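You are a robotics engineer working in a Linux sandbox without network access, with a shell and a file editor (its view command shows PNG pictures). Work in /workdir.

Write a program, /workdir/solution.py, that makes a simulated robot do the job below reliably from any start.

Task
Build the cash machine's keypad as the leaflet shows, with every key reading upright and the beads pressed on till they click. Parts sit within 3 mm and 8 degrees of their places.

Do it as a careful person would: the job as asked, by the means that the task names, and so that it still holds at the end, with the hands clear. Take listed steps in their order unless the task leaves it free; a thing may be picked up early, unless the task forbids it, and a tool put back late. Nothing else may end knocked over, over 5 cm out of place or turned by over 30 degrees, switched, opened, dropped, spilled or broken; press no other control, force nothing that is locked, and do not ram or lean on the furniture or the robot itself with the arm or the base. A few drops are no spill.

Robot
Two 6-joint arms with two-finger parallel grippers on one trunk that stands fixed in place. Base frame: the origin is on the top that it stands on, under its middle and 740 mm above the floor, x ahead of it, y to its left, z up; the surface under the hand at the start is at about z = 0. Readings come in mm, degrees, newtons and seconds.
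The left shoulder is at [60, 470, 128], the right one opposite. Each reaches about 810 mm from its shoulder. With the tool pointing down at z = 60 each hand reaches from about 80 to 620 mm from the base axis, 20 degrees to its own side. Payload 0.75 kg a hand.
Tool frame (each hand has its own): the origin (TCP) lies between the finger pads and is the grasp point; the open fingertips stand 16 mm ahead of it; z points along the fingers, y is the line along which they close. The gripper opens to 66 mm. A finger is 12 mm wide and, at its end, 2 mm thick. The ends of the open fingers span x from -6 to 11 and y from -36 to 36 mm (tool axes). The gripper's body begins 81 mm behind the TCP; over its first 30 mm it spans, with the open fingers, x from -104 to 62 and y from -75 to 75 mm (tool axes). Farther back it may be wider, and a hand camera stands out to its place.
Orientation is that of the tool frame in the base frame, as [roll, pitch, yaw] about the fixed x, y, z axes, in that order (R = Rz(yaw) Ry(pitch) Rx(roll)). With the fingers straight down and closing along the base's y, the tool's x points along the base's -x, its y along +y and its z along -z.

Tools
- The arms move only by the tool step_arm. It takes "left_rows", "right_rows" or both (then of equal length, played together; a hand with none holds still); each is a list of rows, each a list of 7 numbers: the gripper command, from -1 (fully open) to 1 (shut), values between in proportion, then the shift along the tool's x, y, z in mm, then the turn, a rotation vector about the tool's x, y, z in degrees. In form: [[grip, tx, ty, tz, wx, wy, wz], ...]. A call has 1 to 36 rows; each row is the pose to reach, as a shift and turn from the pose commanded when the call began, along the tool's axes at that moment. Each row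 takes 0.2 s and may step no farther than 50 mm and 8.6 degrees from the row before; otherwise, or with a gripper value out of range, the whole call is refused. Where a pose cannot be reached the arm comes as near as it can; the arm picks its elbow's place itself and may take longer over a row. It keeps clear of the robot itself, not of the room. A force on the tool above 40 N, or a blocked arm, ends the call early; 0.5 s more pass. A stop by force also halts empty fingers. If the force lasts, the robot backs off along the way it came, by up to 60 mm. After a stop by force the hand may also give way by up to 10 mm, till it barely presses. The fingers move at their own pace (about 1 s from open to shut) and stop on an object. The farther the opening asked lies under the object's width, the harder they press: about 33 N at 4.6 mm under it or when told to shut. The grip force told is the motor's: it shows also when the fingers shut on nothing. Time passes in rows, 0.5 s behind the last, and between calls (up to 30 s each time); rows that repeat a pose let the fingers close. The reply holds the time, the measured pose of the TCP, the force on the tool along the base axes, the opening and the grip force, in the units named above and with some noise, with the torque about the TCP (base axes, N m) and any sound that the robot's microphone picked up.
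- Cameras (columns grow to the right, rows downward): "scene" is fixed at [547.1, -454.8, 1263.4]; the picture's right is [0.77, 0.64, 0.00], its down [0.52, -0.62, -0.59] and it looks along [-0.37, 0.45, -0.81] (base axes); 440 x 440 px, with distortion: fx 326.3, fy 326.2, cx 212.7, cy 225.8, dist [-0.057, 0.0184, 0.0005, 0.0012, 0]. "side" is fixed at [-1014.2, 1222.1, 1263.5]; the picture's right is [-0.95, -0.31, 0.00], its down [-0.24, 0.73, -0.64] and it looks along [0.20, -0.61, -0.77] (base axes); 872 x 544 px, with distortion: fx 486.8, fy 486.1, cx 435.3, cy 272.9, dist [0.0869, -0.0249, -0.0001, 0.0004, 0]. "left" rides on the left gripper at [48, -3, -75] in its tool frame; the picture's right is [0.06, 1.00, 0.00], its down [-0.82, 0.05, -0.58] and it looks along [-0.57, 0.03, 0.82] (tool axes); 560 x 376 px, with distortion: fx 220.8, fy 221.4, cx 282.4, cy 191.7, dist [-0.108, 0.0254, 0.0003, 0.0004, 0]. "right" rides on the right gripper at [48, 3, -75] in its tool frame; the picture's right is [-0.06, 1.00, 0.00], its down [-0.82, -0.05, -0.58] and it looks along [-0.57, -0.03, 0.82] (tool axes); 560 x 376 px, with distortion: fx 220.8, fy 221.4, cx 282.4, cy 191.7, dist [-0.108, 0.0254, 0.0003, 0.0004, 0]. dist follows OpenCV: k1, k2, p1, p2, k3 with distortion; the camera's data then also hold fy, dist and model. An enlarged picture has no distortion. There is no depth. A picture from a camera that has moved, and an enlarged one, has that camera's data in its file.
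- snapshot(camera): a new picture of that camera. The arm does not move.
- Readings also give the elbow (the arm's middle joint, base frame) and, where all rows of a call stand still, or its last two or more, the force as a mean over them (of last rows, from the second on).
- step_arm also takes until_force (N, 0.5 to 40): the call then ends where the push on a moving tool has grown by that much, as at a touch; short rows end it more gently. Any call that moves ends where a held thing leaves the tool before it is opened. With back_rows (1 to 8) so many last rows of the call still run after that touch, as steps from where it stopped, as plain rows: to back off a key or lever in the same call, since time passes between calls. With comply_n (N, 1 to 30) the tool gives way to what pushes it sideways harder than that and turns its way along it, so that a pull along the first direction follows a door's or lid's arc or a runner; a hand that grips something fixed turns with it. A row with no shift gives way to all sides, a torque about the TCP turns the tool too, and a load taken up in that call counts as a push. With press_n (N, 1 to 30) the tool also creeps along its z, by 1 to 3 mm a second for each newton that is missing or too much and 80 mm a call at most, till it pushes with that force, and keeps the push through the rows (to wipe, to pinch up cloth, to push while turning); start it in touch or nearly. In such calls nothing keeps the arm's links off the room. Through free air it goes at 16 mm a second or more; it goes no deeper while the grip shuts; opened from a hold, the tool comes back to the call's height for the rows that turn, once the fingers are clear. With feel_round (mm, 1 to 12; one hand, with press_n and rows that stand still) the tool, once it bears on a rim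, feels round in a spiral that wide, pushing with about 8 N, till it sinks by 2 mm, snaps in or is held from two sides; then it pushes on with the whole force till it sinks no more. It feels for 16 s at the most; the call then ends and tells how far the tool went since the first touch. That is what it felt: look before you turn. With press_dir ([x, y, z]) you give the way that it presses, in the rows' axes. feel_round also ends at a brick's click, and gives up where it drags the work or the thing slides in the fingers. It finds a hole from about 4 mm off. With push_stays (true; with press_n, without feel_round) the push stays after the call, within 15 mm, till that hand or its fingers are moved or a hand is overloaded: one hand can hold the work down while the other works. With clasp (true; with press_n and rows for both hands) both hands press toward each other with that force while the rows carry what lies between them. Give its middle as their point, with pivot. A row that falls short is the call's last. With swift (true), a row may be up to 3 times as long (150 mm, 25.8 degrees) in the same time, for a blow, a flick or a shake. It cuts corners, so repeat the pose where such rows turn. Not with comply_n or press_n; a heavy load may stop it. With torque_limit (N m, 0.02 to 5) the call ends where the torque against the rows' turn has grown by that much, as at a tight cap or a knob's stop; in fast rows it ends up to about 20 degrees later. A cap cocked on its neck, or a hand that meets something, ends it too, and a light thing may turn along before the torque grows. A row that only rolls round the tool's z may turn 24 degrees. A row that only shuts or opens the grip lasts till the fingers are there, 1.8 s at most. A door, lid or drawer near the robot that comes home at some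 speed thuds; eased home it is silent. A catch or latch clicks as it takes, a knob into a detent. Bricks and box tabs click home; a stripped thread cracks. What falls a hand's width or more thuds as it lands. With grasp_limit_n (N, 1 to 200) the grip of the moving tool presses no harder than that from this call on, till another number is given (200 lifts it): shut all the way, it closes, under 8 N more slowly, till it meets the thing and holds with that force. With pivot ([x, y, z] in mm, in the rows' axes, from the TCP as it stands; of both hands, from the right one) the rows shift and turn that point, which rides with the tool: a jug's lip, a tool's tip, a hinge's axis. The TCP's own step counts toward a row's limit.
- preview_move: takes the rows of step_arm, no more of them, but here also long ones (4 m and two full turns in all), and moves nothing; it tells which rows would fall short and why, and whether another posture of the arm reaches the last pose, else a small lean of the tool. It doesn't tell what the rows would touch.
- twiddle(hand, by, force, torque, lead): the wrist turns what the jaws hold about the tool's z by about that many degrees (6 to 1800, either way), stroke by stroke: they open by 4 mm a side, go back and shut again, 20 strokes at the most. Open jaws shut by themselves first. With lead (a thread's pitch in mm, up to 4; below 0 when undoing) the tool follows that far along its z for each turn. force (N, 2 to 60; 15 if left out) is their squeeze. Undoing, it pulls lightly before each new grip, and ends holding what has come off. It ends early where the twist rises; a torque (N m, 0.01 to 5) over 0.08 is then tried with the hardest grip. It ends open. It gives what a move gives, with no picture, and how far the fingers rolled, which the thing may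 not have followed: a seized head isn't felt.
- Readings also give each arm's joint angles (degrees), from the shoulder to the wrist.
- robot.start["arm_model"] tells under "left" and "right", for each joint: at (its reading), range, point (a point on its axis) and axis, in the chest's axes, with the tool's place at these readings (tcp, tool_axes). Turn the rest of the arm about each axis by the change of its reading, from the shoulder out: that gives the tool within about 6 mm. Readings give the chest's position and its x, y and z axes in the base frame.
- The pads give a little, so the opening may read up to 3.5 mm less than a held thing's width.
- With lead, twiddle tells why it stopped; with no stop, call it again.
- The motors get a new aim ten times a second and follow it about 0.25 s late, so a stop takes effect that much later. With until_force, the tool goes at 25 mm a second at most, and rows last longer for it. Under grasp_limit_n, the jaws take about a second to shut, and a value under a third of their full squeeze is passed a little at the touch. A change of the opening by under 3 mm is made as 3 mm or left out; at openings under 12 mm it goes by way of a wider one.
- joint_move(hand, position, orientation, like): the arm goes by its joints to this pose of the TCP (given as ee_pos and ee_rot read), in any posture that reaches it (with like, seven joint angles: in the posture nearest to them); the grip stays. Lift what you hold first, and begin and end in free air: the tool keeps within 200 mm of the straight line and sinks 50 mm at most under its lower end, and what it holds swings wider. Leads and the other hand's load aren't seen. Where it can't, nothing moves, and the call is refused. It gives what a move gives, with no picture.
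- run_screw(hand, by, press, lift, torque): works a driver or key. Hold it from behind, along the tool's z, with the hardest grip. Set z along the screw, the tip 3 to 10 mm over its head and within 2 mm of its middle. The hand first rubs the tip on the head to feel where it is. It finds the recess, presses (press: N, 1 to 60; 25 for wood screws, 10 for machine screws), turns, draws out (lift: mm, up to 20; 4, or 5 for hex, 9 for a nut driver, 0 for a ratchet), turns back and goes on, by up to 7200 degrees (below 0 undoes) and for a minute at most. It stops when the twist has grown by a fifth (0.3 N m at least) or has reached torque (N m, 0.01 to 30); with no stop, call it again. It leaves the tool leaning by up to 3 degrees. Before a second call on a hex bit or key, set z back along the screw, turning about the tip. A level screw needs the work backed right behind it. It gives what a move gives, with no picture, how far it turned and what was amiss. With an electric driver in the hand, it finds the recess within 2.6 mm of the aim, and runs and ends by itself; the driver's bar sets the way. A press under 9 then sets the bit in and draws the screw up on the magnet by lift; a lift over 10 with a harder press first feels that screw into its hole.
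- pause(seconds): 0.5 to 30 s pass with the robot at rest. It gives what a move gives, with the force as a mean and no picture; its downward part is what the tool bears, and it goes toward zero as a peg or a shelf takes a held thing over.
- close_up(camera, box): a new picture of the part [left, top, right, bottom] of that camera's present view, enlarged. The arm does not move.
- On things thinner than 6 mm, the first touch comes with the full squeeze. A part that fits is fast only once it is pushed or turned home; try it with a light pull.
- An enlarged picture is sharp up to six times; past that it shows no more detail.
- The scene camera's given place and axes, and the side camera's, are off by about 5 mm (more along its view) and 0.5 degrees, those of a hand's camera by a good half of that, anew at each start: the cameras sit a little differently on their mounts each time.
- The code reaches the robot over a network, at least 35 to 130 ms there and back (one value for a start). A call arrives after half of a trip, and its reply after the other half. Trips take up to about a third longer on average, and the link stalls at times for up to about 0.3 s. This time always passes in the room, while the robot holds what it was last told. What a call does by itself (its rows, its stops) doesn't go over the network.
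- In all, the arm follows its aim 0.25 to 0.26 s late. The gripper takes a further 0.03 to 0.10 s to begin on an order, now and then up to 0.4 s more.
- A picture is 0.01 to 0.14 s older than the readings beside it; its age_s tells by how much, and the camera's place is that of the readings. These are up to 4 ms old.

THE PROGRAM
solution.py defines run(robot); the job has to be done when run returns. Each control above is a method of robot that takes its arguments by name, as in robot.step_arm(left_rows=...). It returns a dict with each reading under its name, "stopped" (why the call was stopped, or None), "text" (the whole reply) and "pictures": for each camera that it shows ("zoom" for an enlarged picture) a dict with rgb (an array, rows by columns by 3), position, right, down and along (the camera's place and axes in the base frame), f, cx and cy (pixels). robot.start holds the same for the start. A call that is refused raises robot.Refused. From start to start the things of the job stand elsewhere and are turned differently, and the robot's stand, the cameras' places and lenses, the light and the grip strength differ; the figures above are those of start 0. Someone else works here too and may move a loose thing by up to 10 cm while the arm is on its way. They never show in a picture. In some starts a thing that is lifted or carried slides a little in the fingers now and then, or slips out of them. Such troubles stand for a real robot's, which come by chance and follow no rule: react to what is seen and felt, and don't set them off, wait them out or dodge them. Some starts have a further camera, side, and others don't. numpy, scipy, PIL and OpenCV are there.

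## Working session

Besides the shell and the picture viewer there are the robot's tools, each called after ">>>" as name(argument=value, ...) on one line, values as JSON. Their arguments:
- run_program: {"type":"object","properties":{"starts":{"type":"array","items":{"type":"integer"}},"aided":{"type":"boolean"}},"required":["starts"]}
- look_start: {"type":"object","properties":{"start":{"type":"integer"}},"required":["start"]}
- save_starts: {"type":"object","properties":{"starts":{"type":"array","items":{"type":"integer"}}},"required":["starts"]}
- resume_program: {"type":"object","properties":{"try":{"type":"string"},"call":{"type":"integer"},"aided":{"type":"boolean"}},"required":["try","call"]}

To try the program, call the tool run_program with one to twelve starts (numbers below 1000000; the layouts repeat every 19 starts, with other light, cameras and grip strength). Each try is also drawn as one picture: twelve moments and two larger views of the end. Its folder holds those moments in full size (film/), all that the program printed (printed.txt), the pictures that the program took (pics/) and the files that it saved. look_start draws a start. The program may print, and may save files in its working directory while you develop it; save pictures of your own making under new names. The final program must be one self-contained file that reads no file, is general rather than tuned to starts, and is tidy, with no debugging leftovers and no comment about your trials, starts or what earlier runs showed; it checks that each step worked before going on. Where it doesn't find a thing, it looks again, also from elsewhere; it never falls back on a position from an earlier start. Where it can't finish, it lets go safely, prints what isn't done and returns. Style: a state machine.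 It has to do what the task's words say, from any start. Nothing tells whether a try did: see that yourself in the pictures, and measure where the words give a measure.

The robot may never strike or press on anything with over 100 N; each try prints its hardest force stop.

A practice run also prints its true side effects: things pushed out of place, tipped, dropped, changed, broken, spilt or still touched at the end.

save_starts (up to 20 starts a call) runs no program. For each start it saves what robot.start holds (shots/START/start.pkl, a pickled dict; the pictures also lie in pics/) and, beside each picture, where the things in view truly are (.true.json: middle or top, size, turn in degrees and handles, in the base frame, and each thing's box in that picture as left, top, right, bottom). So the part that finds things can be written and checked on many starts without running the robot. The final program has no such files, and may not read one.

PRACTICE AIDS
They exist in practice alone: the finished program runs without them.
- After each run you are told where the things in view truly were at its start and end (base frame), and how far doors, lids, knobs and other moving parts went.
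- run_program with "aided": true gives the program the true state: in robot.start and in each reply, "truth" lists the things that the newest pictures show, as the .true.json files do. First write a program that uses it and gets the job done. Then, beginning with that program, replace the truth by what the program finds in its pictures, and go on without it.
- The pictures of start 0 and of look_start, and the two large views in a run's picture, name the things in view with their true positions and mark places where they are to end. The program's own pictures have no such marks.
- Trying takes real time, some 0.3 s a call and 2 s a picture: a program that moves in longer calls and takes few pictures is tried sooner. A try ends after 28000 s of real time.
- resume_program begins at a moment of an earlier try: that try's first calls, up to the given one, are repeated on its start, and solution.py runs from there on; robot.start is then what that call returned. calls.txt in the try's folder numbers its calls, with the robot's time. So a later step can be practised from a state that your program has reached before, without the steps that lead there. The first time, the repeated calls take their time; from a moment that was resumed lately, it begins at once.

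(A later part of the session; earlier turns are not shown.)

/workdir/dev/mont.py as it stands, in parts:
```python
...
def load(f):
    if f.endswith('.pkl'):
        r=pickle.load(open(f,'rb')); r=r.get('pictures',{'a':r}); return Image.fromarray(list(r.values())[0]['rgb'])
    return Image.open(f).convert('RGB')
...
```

View /workdir/v/a.png

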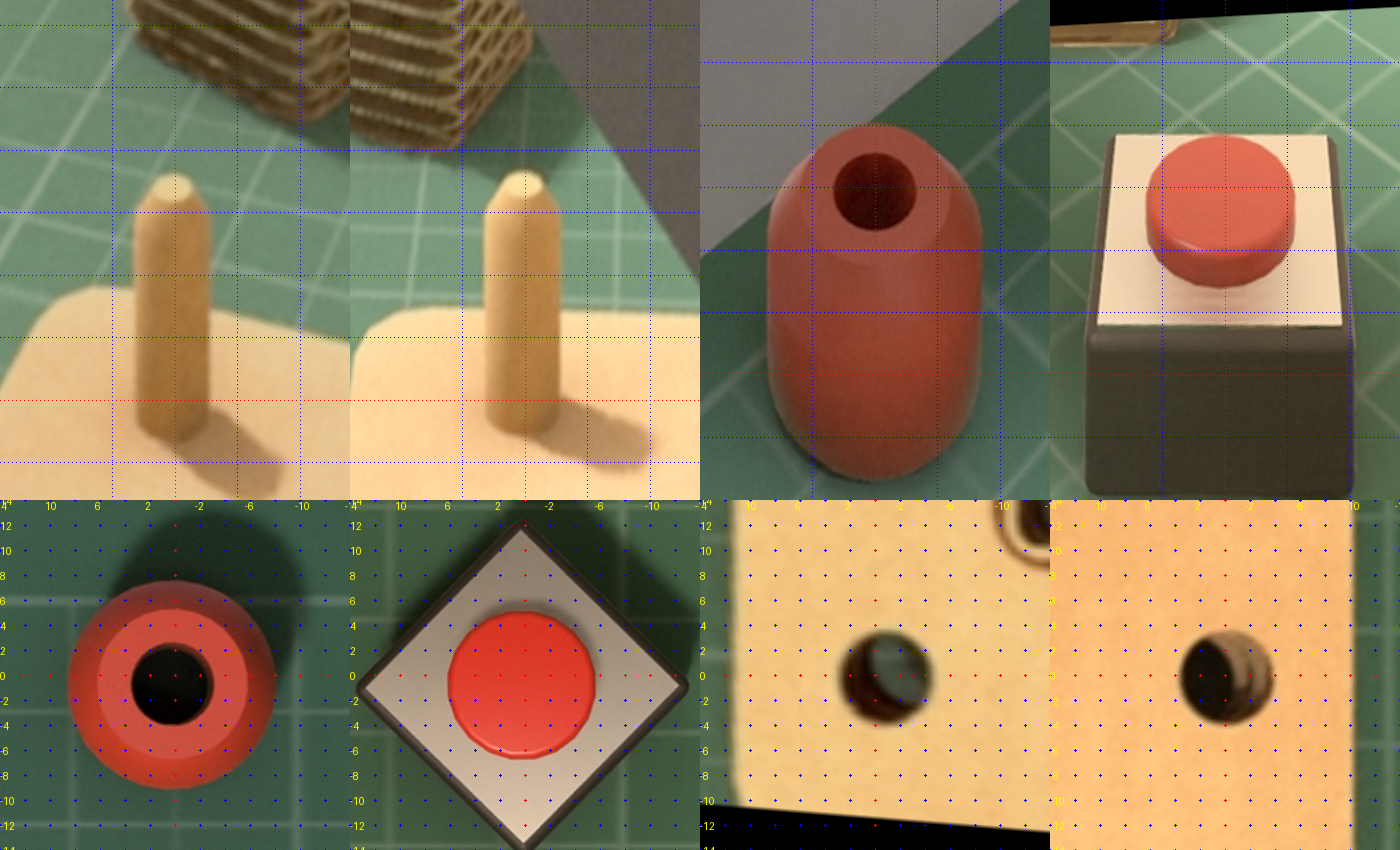

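View /workdir/v/b.png

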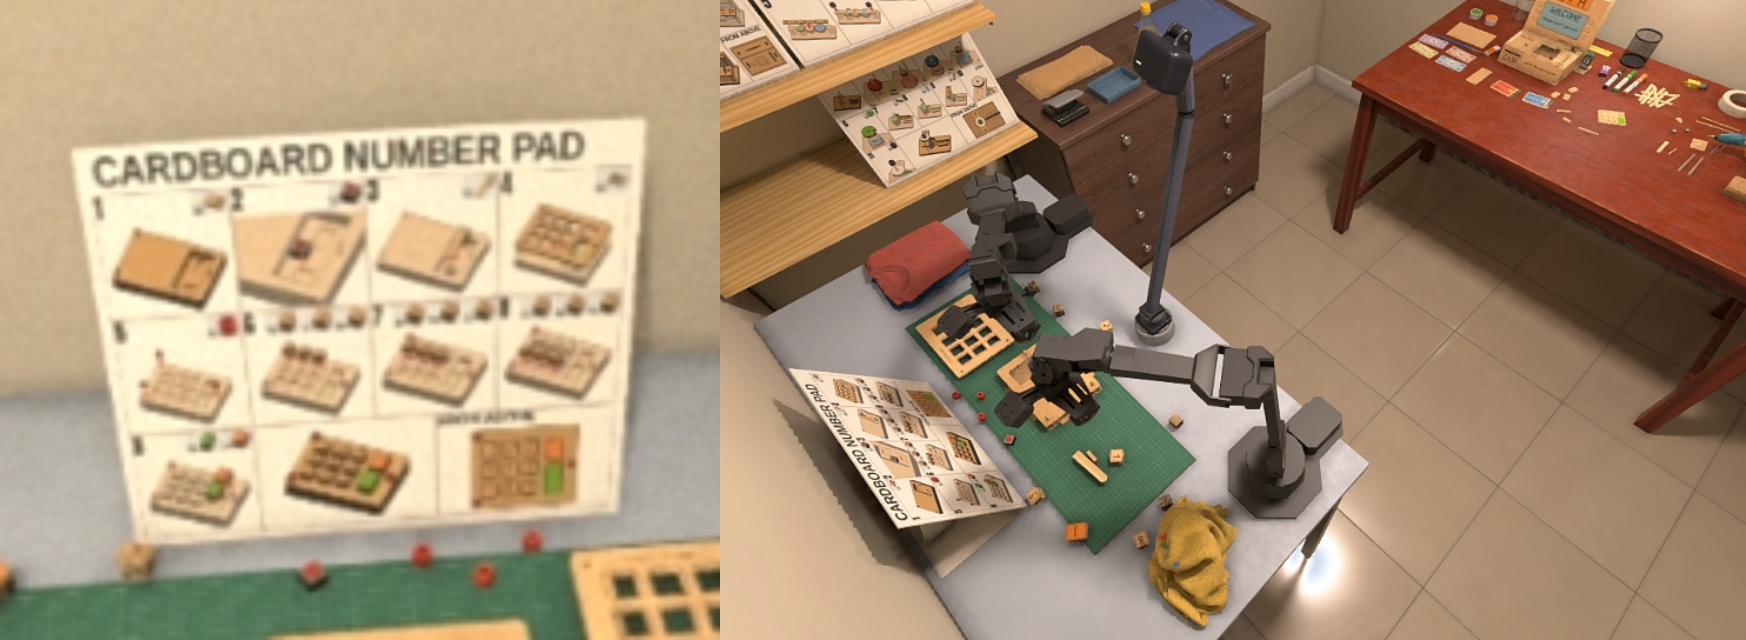

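```bash
cd /workdir; ls; wc -l dev/*.py; cat dev/xl.py; cat dev/vis.py
```

```text
dev
pics
runs
shots
solution.py
start0
v
   21 dev/cv.py
   19 dev/mont.py
   15 dev/t1.py
   34 dev/t2.py
    8 dev/t3.py
   39 dev/t4.py
   28 dev/t5.py
   19 dev/t6.py
   38 dev/t7.py
   29 dev/t8.py
   97 dev/vis.py
   96 dev/xl.py
  443 total
import numpy as np, os, sys, time, pickle, json
from PIL import Image
from scipy.spatial.transform import Rotation as Rot
def Rof(rpy): return Rot.from_euler('xyz', rpy, degrees=True).as_matrix()
DOWN=np.array([[-1.,0,0],[0,1,0],[0,0,-1]])
def Rz(a): return Rot.from_euler('z',a,degrees=True).as_matrix()
def Ry(a): return Rot.from_euler('y',a,degrees=True).as_matrix()
def Rx(a): return Rot.from_euler('x',a,degrees=True).as_matrix()
class X:
    def __init__(s,robot):
        s.robot=robot; st=robot.start; s.last=st
        s.cmd={h:(np.array(st[h+'_ee_pos']),Rof(st[h+'_ee_rot'])) for h in('left','right')}
        s.g={'left':-1,'right':-1}
    def go(s,h,p,R,g=None,hold=2,step=35,**kw):
        if g is not None: s.g[h]=g
        g=s.g[h]
        p0,R0=s.cmd[h]; p=np.array(p,float)
        d=R0.T@(p-p0); w=Rot.from_matrix(R0.T@R).as_rotvec(degrees=True)
        n=int(max(np.linalg.norm(d)/step,np.linalg.norm(w)/7,0))+1
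        rows=[[g,*(d*(i+1)/n),*(w*(i+1)/n)] for i in range(n)]
        rows+= [rows[-1]]*hold
        r=s.robot.step_arm(**{h+'_rows':[list(map(float,x)) for x in rows]},**kw)
        s.cmd[h]=(p,R); s.last=r
        print(h,'cmd',np.round(p,1),'got',r[h+'_ee_pos'],r[h+'_ee_rot'],'F',r[h+'_ft_force'],'w',r[h+'_gripper_width'],r['stopped'],[l for l in r['text'].split('\n') if ':' not in l or 'reach' in l or 'sound' in l])
        return r
    def zoom_at(s,cam,pic,P,half,name=None):
        uv=project(pic,np.array([P],float))[0]
        H,W=pic['rgb'].shape[:2]
        hh=half*H/W
        box=[uv[0]-half,uv[1]-hh,uv[0]+half,uv[1]+hh]
        r=s.robot.close_up(camera=cam,box=[int(round(b)) for b in box])
        z=r['pictures']['zoom']
        if name: pickle.dump(r,open(name+'.pkl','wb')); Image.fromarray(z['rgb']).save(name+'.png')
        return z
def project(pic,P):
    d=np.asarray(P,float)-pic['position']
    z=d@pic['along']; x=d@pic['right']/z; y=d@pic['down']/z
    if 'dist' in pic:
        k1,k2,p1,p2,k3=pic['dist']; r2=x*x+y*y; k=1+k1*r2+k2*r2*r2
        x,y=x*k+2*p1*x*y+p2*(r2+2*x*x), y*k+p1*(r2+2*y*y)+2*p2*x*y
    return np.stack([pic['f']*x+pic['cx'],pic.get('fy',pic['f'])*y+pic['cy']],-1)

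T0=Ry(-90)@DOWN
SH={'left':np.array([60.,470,128]),'right':np.array([60.,-470,128])}
LU=np.hypot(60,300); AU=np.degrees(np.arctan2(60,300)); LF=300.; LT=199.7
def ik(h,p,R):
    w=np.asarray(p,float)-LT*R[:,2]-SH[h]
    psi=np.degrees(np.arctan2(w[1],w[0])); r=np.hypot(w[0],w[1]); d=np.linalg.norm(w)
    if d>LU+LF-1e-6: return None
    a=np.degrees(np.arccos((LU*LU+d*d-LF*LF)/(2*LU*d))); b=np.degrees(np.arccos((LF*LF+d*d-LU*LU)/(2*LF*d)))
    el=np.degrees(np.arctan2(w[2],r))
    q2=90-(el+a)-AU; q3=(b-el)+90-q2
    M=(Rz(psi)@Ry(q2+q3-90)).T@R@T0.T
    q4,q5,q6=Rot.from_matrix(M).as_euler('XYX',degrees=True)
    return np.array([psi,q2,q3,q4,q5,q6]),d
def fk(h,q):
    A=Rz(q[0]); e=SH[h]+A@Ry(q[1])@np.array([60.,0,300]); B=A@Ry(q[1]+q[2]-90)
    R=B@Rx(q[3])@Ry(q[4])@Rx(q[5])@T0
    return e+B[:,0]*LF+LT*R[:,2],R
def qof(r,h):
    j=np.array(r[h+'_joint angles'],float)[[0,1,3,4,5,6]]
    return j*np.array([-1,1,1,-1,1,-1]) if h=='left' else j
def gojoint(s,h,p,R,hold=2):
    q0=ik(h,*s.cmd[h])[0]; q1=ik(h,p,R)[0]
    n=1
    while True:
        P=[fk(h,q0+(q1-q0)*i/n) for i in range(n+1)]
        if all(np.linalg.norm(a[0]-b[0])<40 and Rot.from_matrix(a[1].T@b[1]).magnitude()<np.radians(8.2) for a,b in zip(P,P[1:])): break
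        n+=1
    P=P[1:]+[P[-1]]*hold
    while P:
        C,P=P[:20],P[20:]
        p0,R0=s.cmd[h]
        rows=[[float(v) for v in (s.g[h],*(R0.T@(a-p0)),*Rot.from_matrix(R0.T@b).as_rotvec(degrees=True))] for a,b in C]
        r=s.robot.step_arm(**{h+'_rows':rows}); s.cmd[h]=C[-1]; s.last=r
    print(h,'cmd',np.round(p,1),'got',r[h+'_ee_pos'],r[h+'_ee_rot'],'F',r[h+'_ft_force'],r['stopped'],[l for l in r['text'].split('\n') if 'reach' in l or 'sound' in l])
    return r
X.gj=gojoint
def save(r,name):
    pickle.dump(r,open(name+'.pkl','wb'))
import cv2
def lp(f):
    r=pickle.load(open(f,'rb')); return r,list(r['pictures'].values())[0]
def ortho(pic,x0,x1,y0,y1,z,res):
    xs=np.arange(x1,x0,-res); ys=np.arange(y1,y0,-res)
    Xg,Yg=np.meshgrid(xs,ys,indexing='ij')
    P=np.stack([Xg,Yg,np.full_like(Xg,z)],-1)
    uv=project(pic,P).astype(np.float32)
    d=(P-pic['position']); zz=d@pic['along']; bad=(zz<0.5*np.linalg.norm(d,axis=-1))
    uv[bad]=-10
    return cv2.remap(pic['rgb'],uv[...,0],uv[...,1],cv2.INTER_CUBIC)
CAMT={'left':(np.array([48.,-3,-75]),np.array([[0.06,1,0],[-0.82,0.05,-0.58],[-0.57,0.03,0.82]]).T),'right':(np.array([48.,3,-75]),np.array([[-0.06,1,0],[-0.82,-0.05,-0.58],[-0.57,-0.03,0.82]]).T)}
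def mount(st,h):
    p=st['pictures'][h]; Rt=Rof(st[h+'_ee_rot'])
    u,_,vt=np.linalg.svd(np.stack([p['right'],p['down'],p['along']],1))
    return Rt.T@(p['position']-st[h+'_ee_pos']),Rt.T@u@vt
import numpy as np, cv2
from scipy.spatial.transform import Rotation as Rot
MAT_Z=8.0
def rotv(w): return cv2.Rodrigues(np.asarray(w,float).reshape(3,1))[0]
def vrot(R): return Rot.from_matrix(R).as_rotvec()
class View:
    _rays={}
    def __init__(s,pic):
        s.rgb=pic['rgb']; s.h,s.w=s.rgb.shape[:2]
        s.K=np.array([[pic['f'],0,pic['cx']-0.5],[0,pic.get('fy',pic['f']),pic['cy']-0.5],[0,0,1.]])
        s.dist=np.array(pic.get('dist',np.zeros(5)),float)
        u,_,vt=np.linalg.svd(np.stack([pic['right'],pic['down'],pic['along']],1))
        s.R0=u@vt; s.p0=np.array(pic['position'],float)
        s.R,s.p=s.R0.copy(),s.p0.copy()
    def project(s,P):
        c=(np.asarray(P,float)-s.p)@s.R
        z=np.maximum(c[...,2],1e-3); x=c[...,0]/z; y=c[...,1]/z
        k1,k2,p1,p2,_=s.dist; r2=x*x+y*y; k=1+k1*r2+k2*r2*r2
        x,y=x*k+2*p1*x*y+p2*(r2+2*x*x), y*k+p1*(r2+2*y*y)+2*p2*x*y
        return np.stack([s.K[0,0]*x+s.K[0,2],s.K[1,1]*y+s.K[1,2]],-1)
    def cam_rays(s,uv):
        uv=np.asarray(uv,float); 
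        n=cv2.undistortPointsIter(uv.reshape(-1,1,2),s.K,s.dist,None,None,(3,20,1e-6)).reshape(uv.shape)
        return np.concatenate([n,np.ones(uv.shape[:-1]+(1,))],-1)
    def all_rays(s):
        key=(s.K.tobytes(),s.dist.tobytes(),s.h,s.w)
        if key not in View._rays:
            if len(View._rays)>3: View._rays.clear()
            View._rays[key]=s.cam_rays(np.stack(np.meshgrid(np.arange(s.w),np.arange(s.h)),-1)).astype(np.float32)
        return View._rays[key]
    def on_plane(s,uv,z):
        d=s.cam_rays(uv)@s.R.T
        return s.p+d*((z-s.p[2])/np.minimum(d[...,2],-1e-3))[...,None]
    def sample(s,P,img=None):
        uv=s.project(P).astype(np.float32)
        c=(np.asarray(P,float)-s.p)@s.R
        uv[c[...,2]<0.45*np.linalg.norm(c,axis=-1)]=-9
        return cv2.remap(s.rgb if img is None else img,uv[...,0],uv[...,1],cv2.INTER_LINEAR)
    def ortho(s,x0,x1,y0,y1,z,res):
        X,Y=np.meshgrid(np.arange(x1,x0,-res),np.arange(y1,y0,-res),indexing='ij')
        return s.sample(np.stack([X,Y,np.full(X.shape,float(z))],-1))
def mat_mask(rgb):
    f=cv2.GaussianBlur(rgb.astype(np.float32),(0,0),1.0)+2
    r,g,b=f[...,0],f[...,1],f[...,2]
    return (g>1.12*r)&(g>1.1*b)&(b>0.42*g)&(g>18)
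def grid_fit(v,verbose=False):
    m=cv2.erode(mat_mask(v.rgb).astype(np.uint8),np.ones((5,5),np.uint8))
    if m.sum()<1500: return None
    L=np.log(v.rgb.astype(np.float32).sum(2)+10); mf=m.astype(np.float32)
    sg=float(np.clip(v.K[0,0]*2.0/max(v.p[2],60),1.5,6))
    hp=np.clip(L-cv2.GaussianBlur(L*mf,(0,0),sg)/(cv2.GaussianBlur(mf,(0,0),sg)+1e-4),-0.12,0.3)
    ii=np.nonzero(m); rays=v.all_rays()[ii]; val=hp[ii]
    if len(val)>50000:
        k=np.random.default_rng(0).choice(len(val),50000,replace=False); rays,val=rays[k],val[k]
    R,p=v.R.copy(),v.p.copy(); cell=5.0; w0=2*np.pi/10
    for it in range(8):
        d=rays@R.T.astype(np.float32)
        t=(MAT_Z-p[2])/np.minimum(d[:,2],-1e-3); G=d[:,:2]*t[:,None]+p[:2].astype(np.float32)
        foot=t/v.K[0,0]*np.linalg.norm(d,axis=1)/np.abs(np.minimum(d[:,2],-1e-3))
        ok=foot<2.6
        if ok.sum()<1000: return None
        G=G[ok]; a=val[ok]; lo=G.min(0); ij=((G-lo)/cell).astype(int); sh=ij.max(0)+1; flat=ij[:,0]*sh[1]+ij[:,1]
        acc=lambda w: cv2.GaussianBlur(np.bincount(flat,w,sh[0]*sh[1]).reshape(sh),(0,0),1.5,borderType=cv2.BORDER_CONSTANT)
        N=acc(None).__add__(1e-6) if False else acc(np.ones(len(a)))+1e-6
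        C=np.stack([acc(G[:,0])/N,acc(G[:,1])/N],-1); noise=np.sqrt(acc(a*a)/28+1e-9)
        q=np.concatenate([C-p[:2],np.full((*sh,1),MAT_Z-p[2])],-1); h=p[2]-MAT_Z
        A=[];b=[];W=[];Zs=[]
        for ax in range(2):
            Z=acc(a*np.cos(w0*G[:,ax]))+1j*acc(a*np.sin(w0*G[:,ax]))
            snr=np.minimum(np.abs(Z)/noise,8)*(N>8); Zs.append((Z,snr))
            dq=np.stack([np.cross(e,q) for e in np.eye(3)]+[np.broadcast_to(e,q.shape) for e in np.eye(3)],-1)
            J=dq[...,ax,:]+dq[...,2,:]*(q[...,ax]/h)[...,None]
            if it<4:
                for sl0,sl1 in (((slice(2,None),slice(None)),(slice(None,-2),slice(None))),((slice(None),slice(2,None)),(slice(None),slice(None,-2)))):
                    w=np.minimum(snr[sl0],snr[sl1]); k=w>2.5
                    A.append((J[sl0]-J[sl1])[k]); b.append(-np.angle(Z[sl0]*np.conj(Z[sl1]))[k]/w0); W.append(w[k])
            else:
                k=snr>2.5; ph=np.angle((Z/np.abs(Z+1e-12)*snr**2)[k].sum())
                A.append(J[k]); b.append(-(np.angle(Z*np.exp(-1j*ph))[k]+ph)/w0); W.append(snr[k])
        A=np.concatenate(A);b=np.concatenate(b);W=np.concatenate(W)
        if len(b)<60: return None
        x=np.zeros(6); w=W**2
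        for sc in (2.0,1.0,0.5,0.3,0.3):
            H=A.T@(A*w[:,None])+np.diag([1e3]*3+[1e-3,1e-3,1e-2])
            x=np.linalg.solve(H,A.T@(w*b)); res=b-A@x; w=W**2/(1+(res/sc)**2)**2
        R=rotv(x[:3])@R; p=p+x[3:]
        if verbose: print(it,len(b),np.round(np.degrees(x[:3]),2),np.round(x[3:],2),np.round(np.median(np.abs(res)),3))
    good=np.mean(np.abs(res)<0.5)
    cov=np.linalg.inv(H)*28*2.5
    # heavy lines
    G=G+0
    marks=[]
    for ax in range(2):
        k=np.round(G[:,ax]/10); near=np.abs(G[:,ax]-10*k)<1.0; idx=(k[near].astype(int))%5
        s=np.bincount(idx,a[near],5)/(np.bincount(idx,None,5)+20); o=np.argsort(-s)
        marks.append((int(o[0]),float((s[o[0]]-s[o[1]])/(s[o[0]]+1e-6))))
    return dict(R=R,p=p,good=good,n=len(b),sd=np.sqrt(np.diag(cov)),cov=cov,marks=marks,res=np.median(np.abs(res)))
```

View /workdir/start0/pics/000_scene.png

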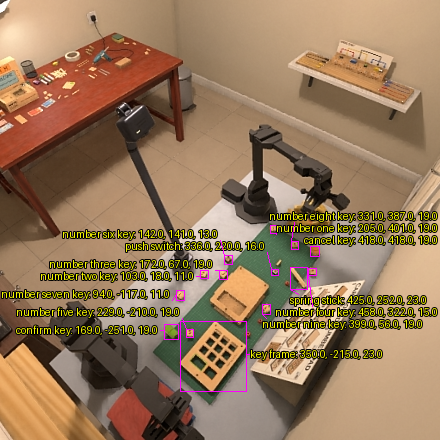

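```bash
cd /workdir; cat dev/cv.py dev/t7.py dev/t4.py; cat solution.py; ls v | head -80; ls runs; ls shots; ls shots/0 shots/0/pics; cat shots/0/pics/*scene*.true.json | head -c 1500
```

```text
import sys; sys.path.insert(0,'/workdir/dev')
from xl import *; from vis import *
from PIL import ImageDraw
np.set_printoptions(suppress=True,linewidth=200,precision=2)
def calv(f,off=(16,-20)):
    o=pickle.load(open(f,'rb')); v=View(o['full']); g=grid_fit(v)
    v.R,v.p=g['R'],g['p']; g=grid_fit(v)
    p=g['p'].copy()
    for ax in range(2): p[ax]=v.p0[ax]+(p[ax]-v.p0[ax]-10*g['marks'][ax][0]-off[ax]+25)%50-25
    v.R,v.p=g['R'],p; zs=[]
    for z in o['zooms']:
        w=View(z); w.R=v.R@v.R0.T@w.R0; w.p=v.p+w.p0-v.p0; zs.append(w)
    return v,zs,g
def ruled(v,c,hx,hy,z,res,step=10):
    im=Image.fromarray(v.ortho(c[0]-hx,c[0]+hx,c[1]-hy,c[1]+hy,z,res)); D=ImageDraw.Draw(im)
    for t in range(-int(hx//step)*step,int(hx)+1,step):
        for s in range(-int(hy//step)*step,int(hy)+1,step):
            D.point(((hy-s)/res,(hx-t)/res),fill=(0,0,255)); D.ellipse([(hy-s)/res-1,(hx-t)/res-1,(hy-s)/res+1,(hx-t)/res+1],fill=(0,0,255) if s and t else (255,0,0))
        D.text((0,(hx-t)/res-5),str(t),fill='yellow')
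    for s in range(-int(hy//step)*step,int(hy)+1,step*2): D.text(((hy-s)/res-5,0),str(s),fill='yellow')
    return np.array(im)
from cv import *
import glob
M={'left':(np.array([48,-3,-75.]),Rof([-35.1,0,86.55])),'right':(np.array([48,3,-75.]),Rof([-35.1,0,93.45]))}
def feats(h,q):
    p,R=fk(h,q); A=Rz(q[0]); e=SH[h]+A@Ry(q[1])@np.array([60.,0,300]); B=A@Ry(q[1]+q[2]-90); w=e+B[:,0]*LF
    ax=[(np.array([0,0,1.]),SH[h]),(A[:,1],SH[h]),(A[:,1],e),(B[:,0],w),((B@Rx(q[3]))[:,1],w),(R[:,2],w)]
    rot=lambda a,o: np.r_[np.degrees(a),np.cross(a,p-o)]*np.pi/180
    tr=lambda a: np.r_[0,0,0,a]
    F={f'q{i}':(rot(*a),3) for i,a in enumerate(ax)}
    for i in range(3): F[f'b{i}']=(tr(np.eye(3)[i]),4); F[f't{i}']=(tr(R[:,i]),3); F[f'r{i}']=(rot(R[:,i],p),.4); F[f'A{i}']=(tr(A[:,i]),4)
    for i in range(2): F[f'bt{i}']=(rot(np.eye(3)[i],SH[h]),.2)
    F['lu']=(tr((e-SH[h])/LU),2); F['lf']=(tr(B[:,0]),2)
    for i in (1,2,3,4):
        a,o=ax[i]; F[f'g{i}']=(rot(a,o)*np.cross(p-0.4*LT*R[:,2]-o,[0,0,-1])@np.eye(6)*0 if 0 else rot(a,o)*(np.cross(p-0.4*LT*R[:,2]-o,[0,0,-1])@a)/300,0.7)
    return F
for d in ('005_start2','007_start16','007_start15','007_start18','005_start10'):
  obs={'left':[],'right':[]}
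  for f in glob.glob(f'runs/{d}/*.pkl'):
    o=pickle.load(open(f,'rb'))
    if 'full' in o: pic,h=o['full'],o['h']
    else:
        h=list(o['pictures'])[0]; pic=o['pictures'][h]
        if h not in obs: continue
    v=View(pic); g=grid_fit(v)
    if g is None: continue
    v.R,v.p=g['R'],g['p']; g=grid_fit(v)
    if g['good']<0.8: continue
    Rt=v.R0@M[h][1].T; pt=v.p0-Rt@M[h][0]; E=g['R']@v.R0.T; dp=g['p']-v.p0
    for ax in range(2): dp[ax]=(dp[ax]-10*g['marks'][ax][0]-(16,-20)[ax]+25)%50-25
    obs[h].append((ik(h,pt,Rt)[0],np.r_[np.degrees(vrot(E)),dp+(E-np.eye(3))@(pt-v.p0)]))
  for h,O in obs.items():
    if len(O)<9: continue
    Fs=[feats(h,q) for q,_ in O]; names=list(Fs[0]); pr=np.array([Fs[0][n][1] for n in names])
    W=np.array([1/.1]*3+[1/.4]*3)
    A=np.concatenate([np.array([F[n][0] for n in names]).T*W[:,None] for F in Fs]); b=np.concatenate([e*W for _,e in O])
    H=np.linalg.inv(A.T@A+np.diag(1/pr**2)); x=H@A.T@b; r=(b-A@x).reshape(-1,6)/W
    loo=[np.linalg.solve(np.eye(6)-A[6*i:6*i+6]@H@A[6*i:6*i+6].T,r[i]*W)/W for i in range(len(O))]
    print(d,h,len(O),'rms',r.std(0),'loo',np.sqrt(np.mean(np.square(loo),0))); print('    ',' '.join(f'{n}={v:.1f}' for n,v in zip(names,x)))
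from cv import *
from scipy.ndimage import gaussian_filter1d as gf
def edge(v,c,ax,pos,rng,z,sign,span=3.0):
    s=np.arange(-span,span,0.05); t=np.arange(rng[0],rng[1],0.3)
    S,T=np.meshgrid(s,t); P=np.zeros(S.shape+(3,)); P[...,ax]=c[ax]+pos+S; P[...,1-ax]=c[1-ax]+T; P[...,2]=z
    im=v.sample(P).astype(float); ok=(im.sum(2).min(1)>0)&(im[...,0].max(1)>70)
    if ok.sum()<10: return None
    pr=np.median(im[ok][...,0],axis=0); g=gf(pr,3,order=1)*sign; k=np.argmax(g[8:-8])+8
    return pos+s[k],g[k]/pr.max()
def tri(vs,c,ax,pos,rng,z,sign,name,span=3.0,fixz=False):
    for it in range(3):
        A=[];b=[]
        for v in vs:
            e=edge(v,c,ax,pos,rng,z,sign,span)
            if e is None or e[1]<0.002: continue
            sl=(c[ax]+e[0]-v.p[ax])/(z-v.p[2]); A.append([1,-sl]); b.append(e[0])
        A=np.array(A);b=np.array(b)
        if len(b)<1: print(name,'none'); return
        w=np.ones(len(b))
        for _ in range(10):
            x=np.linalg.solve(A.T@(A*w[:,None])+np.diag([0,1e3 if fixz else 1e-3]),A.T@(w*b)); r=b-A@x; w=1/(1+(r/0.3)**2)
        pos=x[0]; z+=x[1]
    print(name,'pos %.2f z %.2f'%(pos,z),np.round(r,2),np.round(A[:,1],1))
if __name__=='__main__':
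  for s,F in ((16,(350,-365)),(18,(400,-265)),(15,(400,-315))):
    vs=[];fs=[]
    for k in range(5):
        try: v,zs,g=calv(f'runs/007_start{s}/base{k}.pkl')
        except Exception as e: continue
        if g['good']>0.75: vs.append(zs[0]); fs.append(v)
    c=np.array(F)+[-70,255]; print('start',s,len(vs))
    tri(vs,c,1,-31,(-40,40),35,1,'pocket left')
    tri(vs,c,1,-83,(-40,40),35,-1,'pocket right')
    tri(vs,c,0,56,(-75,-40),35,1,'pocket far')
    tri(vs,c,0,-56,(-75,-40),35,-1,'pocket near')
    tri(vs,c,1,-102,(-60,60),35,1,'right')
    tri(fs,c,1,102,(-40,40),35,-1,'left')
    tri(vs,c,0,76,(-90,-60),35,-1,'far')
    tri(vs,c,0,-76,(-90,-60),35,1,'near')
import sys; sys.path.insert(0,'/workdir/dev')
from xl import *
def run(robot):
    sys.stdout=open('log.txt','w')
    x=X(robot); T={t['name']:t for t in robot.start['truth']}
    home={'left':([250,400,220],DOWN),'right':([250,-400,220],DOWN)}
    for h in home: x.gj(h,*home[h])
    n=[0]
    def cap(h,c,yaw,tilt,dist,zooms,name,up=True):
        R=Rz(yaw)@Ry(tilt)@DOWN; c=np.array(c,float)
        d=np.array([-np.sin(np.radians(17)),0,np.cos(np.radians(17))])
        p=c-R@(d*dist+np.array([48,0,-75]))
        if ik(h,p,R) is None: print('skip',name); return
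        if up and ik(h,p+[0,0,50],R): x.gj(h,p+[0,0,50],R,hold=0)
        x.gj(h,p,R,hold=3)
        r=robot.snapshot(camera=h); out={'full':r['pictures'][h],'zooms':[],'r':x.last,'h':h}
        for P,half in zooms:
            uv=project(out['full'],np.array([P],float))[0]; hh=half*376/560
            u=np.clip(uv[0],half,560-half); v=np.clip(uv[1],hh,376-hh)
            out['zooms'].append(robot.close_up(camera=h,box=[int(u-half),int(v-hh),int(u+half),int(v+hh)])['pictures']['zoom'])
        save(out,name)
        if up and ik(h,p+[0,0,50],R): x.gj(h,p+[0,0,50],R,hold=0)
    F=np.array(T['key frame']['centre']); B=F+[-50,215,12]
    for k,(yaw,tilt) in enumerate([(0,15),(90,0),(45,-15),(180,10),(-60,0)]):
        cap('right',B+[0,-40,0],yaw,tilt,185,[(B+[0,-60,0],100),(B+[-60,90,0],60),(B+[0,-90,0],48)],f'base{k}')
    for k,(yaw,tilt) in enumerate([(0,15),(90,0),(170,10)]):
        cap('right',F,yaw,tilt,180,[(F,150),(F+[0,50,0],90),(F+[0,-50,0],90)],f'frame{k}')
    for h in ('right','left'):
        for t in robot.start['truth']:
            c=np.array(t['centre'])
            if (c[1]>30)!=(h=='left') or t['tilt']>0 or c[0]<170 or c[0]>470 or t['name']=='key frame': continue
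            nm=t['name'].replace(' ','_')+str(int(c[0]))
            cap(h,c,0,15,150,[(c+[0,0,5],90 if 'stick' in nm else 48)],nm+'_a')
            if 'number' not in nm:
                cap(h,c,(t['yaw']+90)%180-90,-30,150,[(c,90 if 'stick' in nm else 48)],nm+'_b')
        x.gj(h,*home[h])
    json.dump(robot.start['truth'],open('truth.json','w'))
    sys.stdout.flush()
a.png
b.png
scenes.png
002_start1
003_start2
004_start2
005_start10
005_start2
005_start5
006_start15
006_start2
007_start15
007_start16
007_start18
0
1
10
13
14
15
16
18
2
3
5
6
8
shots/0:
pics
start.pkl

shots/0/pics:
000_left.json
000_left.png
000_left.true.json
000_right.json
000_right.png
000_right.true.json
000_scene.json
000_scene.png
000_scene.true.json
000_side.json
000_side.png
000_side.true.json
{"time_s": 0.0, "things": [{"name": "push switch", "centre": [336.0, 220.0, 16.0], "size": [20.0, 20.0, 15.0], "yaw": -101.0, "tilt": 0, "foot_top_z": [8.0, 23.0], "box": [271, 269, 278, 275]}, {"name": "spring stick", "centre": [425.0, 252.0, 23.0], "size": [18.0, 97.0, 17.0], "yaw": -102.0, "tilt": 18, "foot_top_z": [0.0, 47.0], "box": [290, 267, 307, 289]}, {"name": "key frame", "centre": [350.0, -215.0, 23.0], "size": [204.0, 152.0, 6.0], "yaw": -90.0, "tilt": 0, "foot_top_z": [20.0, 26.0], "box": [180, 321, 246, 391]}, {"name": "number one key", "centre": [205.0, 401.0, 19.0], "size": [26.0, 26.0, 21.0], "yaw": 33.0, "tilt": 0, "foot_top_z": [8.0, 29.0], "box": [270, 225, 276, 233]}, {"name": "number two key", "centre": [103.0, 18.0, 11.0], "size": [26.0, 26.0, 21.0], "yaw": -165.0, "tilt": 0, "foot_top_z": [0.0, 21.0], "box": [200, 270, 208, 278]}, {"name": "number three key", "centre": [172.0, 67.0, 19.0], "size": [26.0, 26.0, 21.0], "yaw": 1.0, "tilt": 0, "foot_top_z": [8.0, 29.0], "box": [219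, 270, 227, 279]}, {"name": "number four key", "centre": [458.0, 322.0, 15.0], "size": [26.0, 26.0, 21.0], "yaw": 127.0, "tilt": 18, "foot_top_z": [-1.0, 31.0], "box": [308, 268, 316, 275]}, {"name": "number five key", "centre": [229.0, -210.0, 19.0], "size": [26.0, 26.0, 21.0], "yaw": 42.0, "tilt": 0, "foot_top_z": [8.0, 29.0], "box": [186, 329, 193, 337]}, {"name": "number six key", "centre": [142.0, 141.0, 13.0], "size": [26.0, 26.0, 21.0], "yaw": 78.0, "tilt": 90, "foot_top_z
```

```bash
cd /workdir; python3 - <<'E'
import json,glob
for s in [0,1,2,3,5,6,8,10,13,14,15,16,18]:
    th={}
    for f in glob.glob(f'shots/{s}/pics/*.true.json'):
        d=json.load(open(f))
        L=d if isinstance(d,list) else d.get('things',d)
        for t in L: th[t['name']]=t
    if s==0: print(list(th.values())[0])
    print(s,' '.join(f"{k.replace('number ','').replace(' key','')}:{tuple(int(v) for v in (t.get('middle') or t.get('top')))}" for k,t in th.items()))
E
```

```text
{'name': 'push switch', 'centre': [336.0, 220.0, 16.0], 'size': [20.0, 20.0, 15.0], 'yaw': -101.0, 'tilt': 0, 'foot_top_z': [8.0, 23.0], 'box': [135, 52, 156, 73]}Traceback (most recent call last):
  File "<stdin>", line 9, in <module>
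  File "<stdin>", line 9, in <genexpr>
TypeError: 'NoneType' object is not iterable
```

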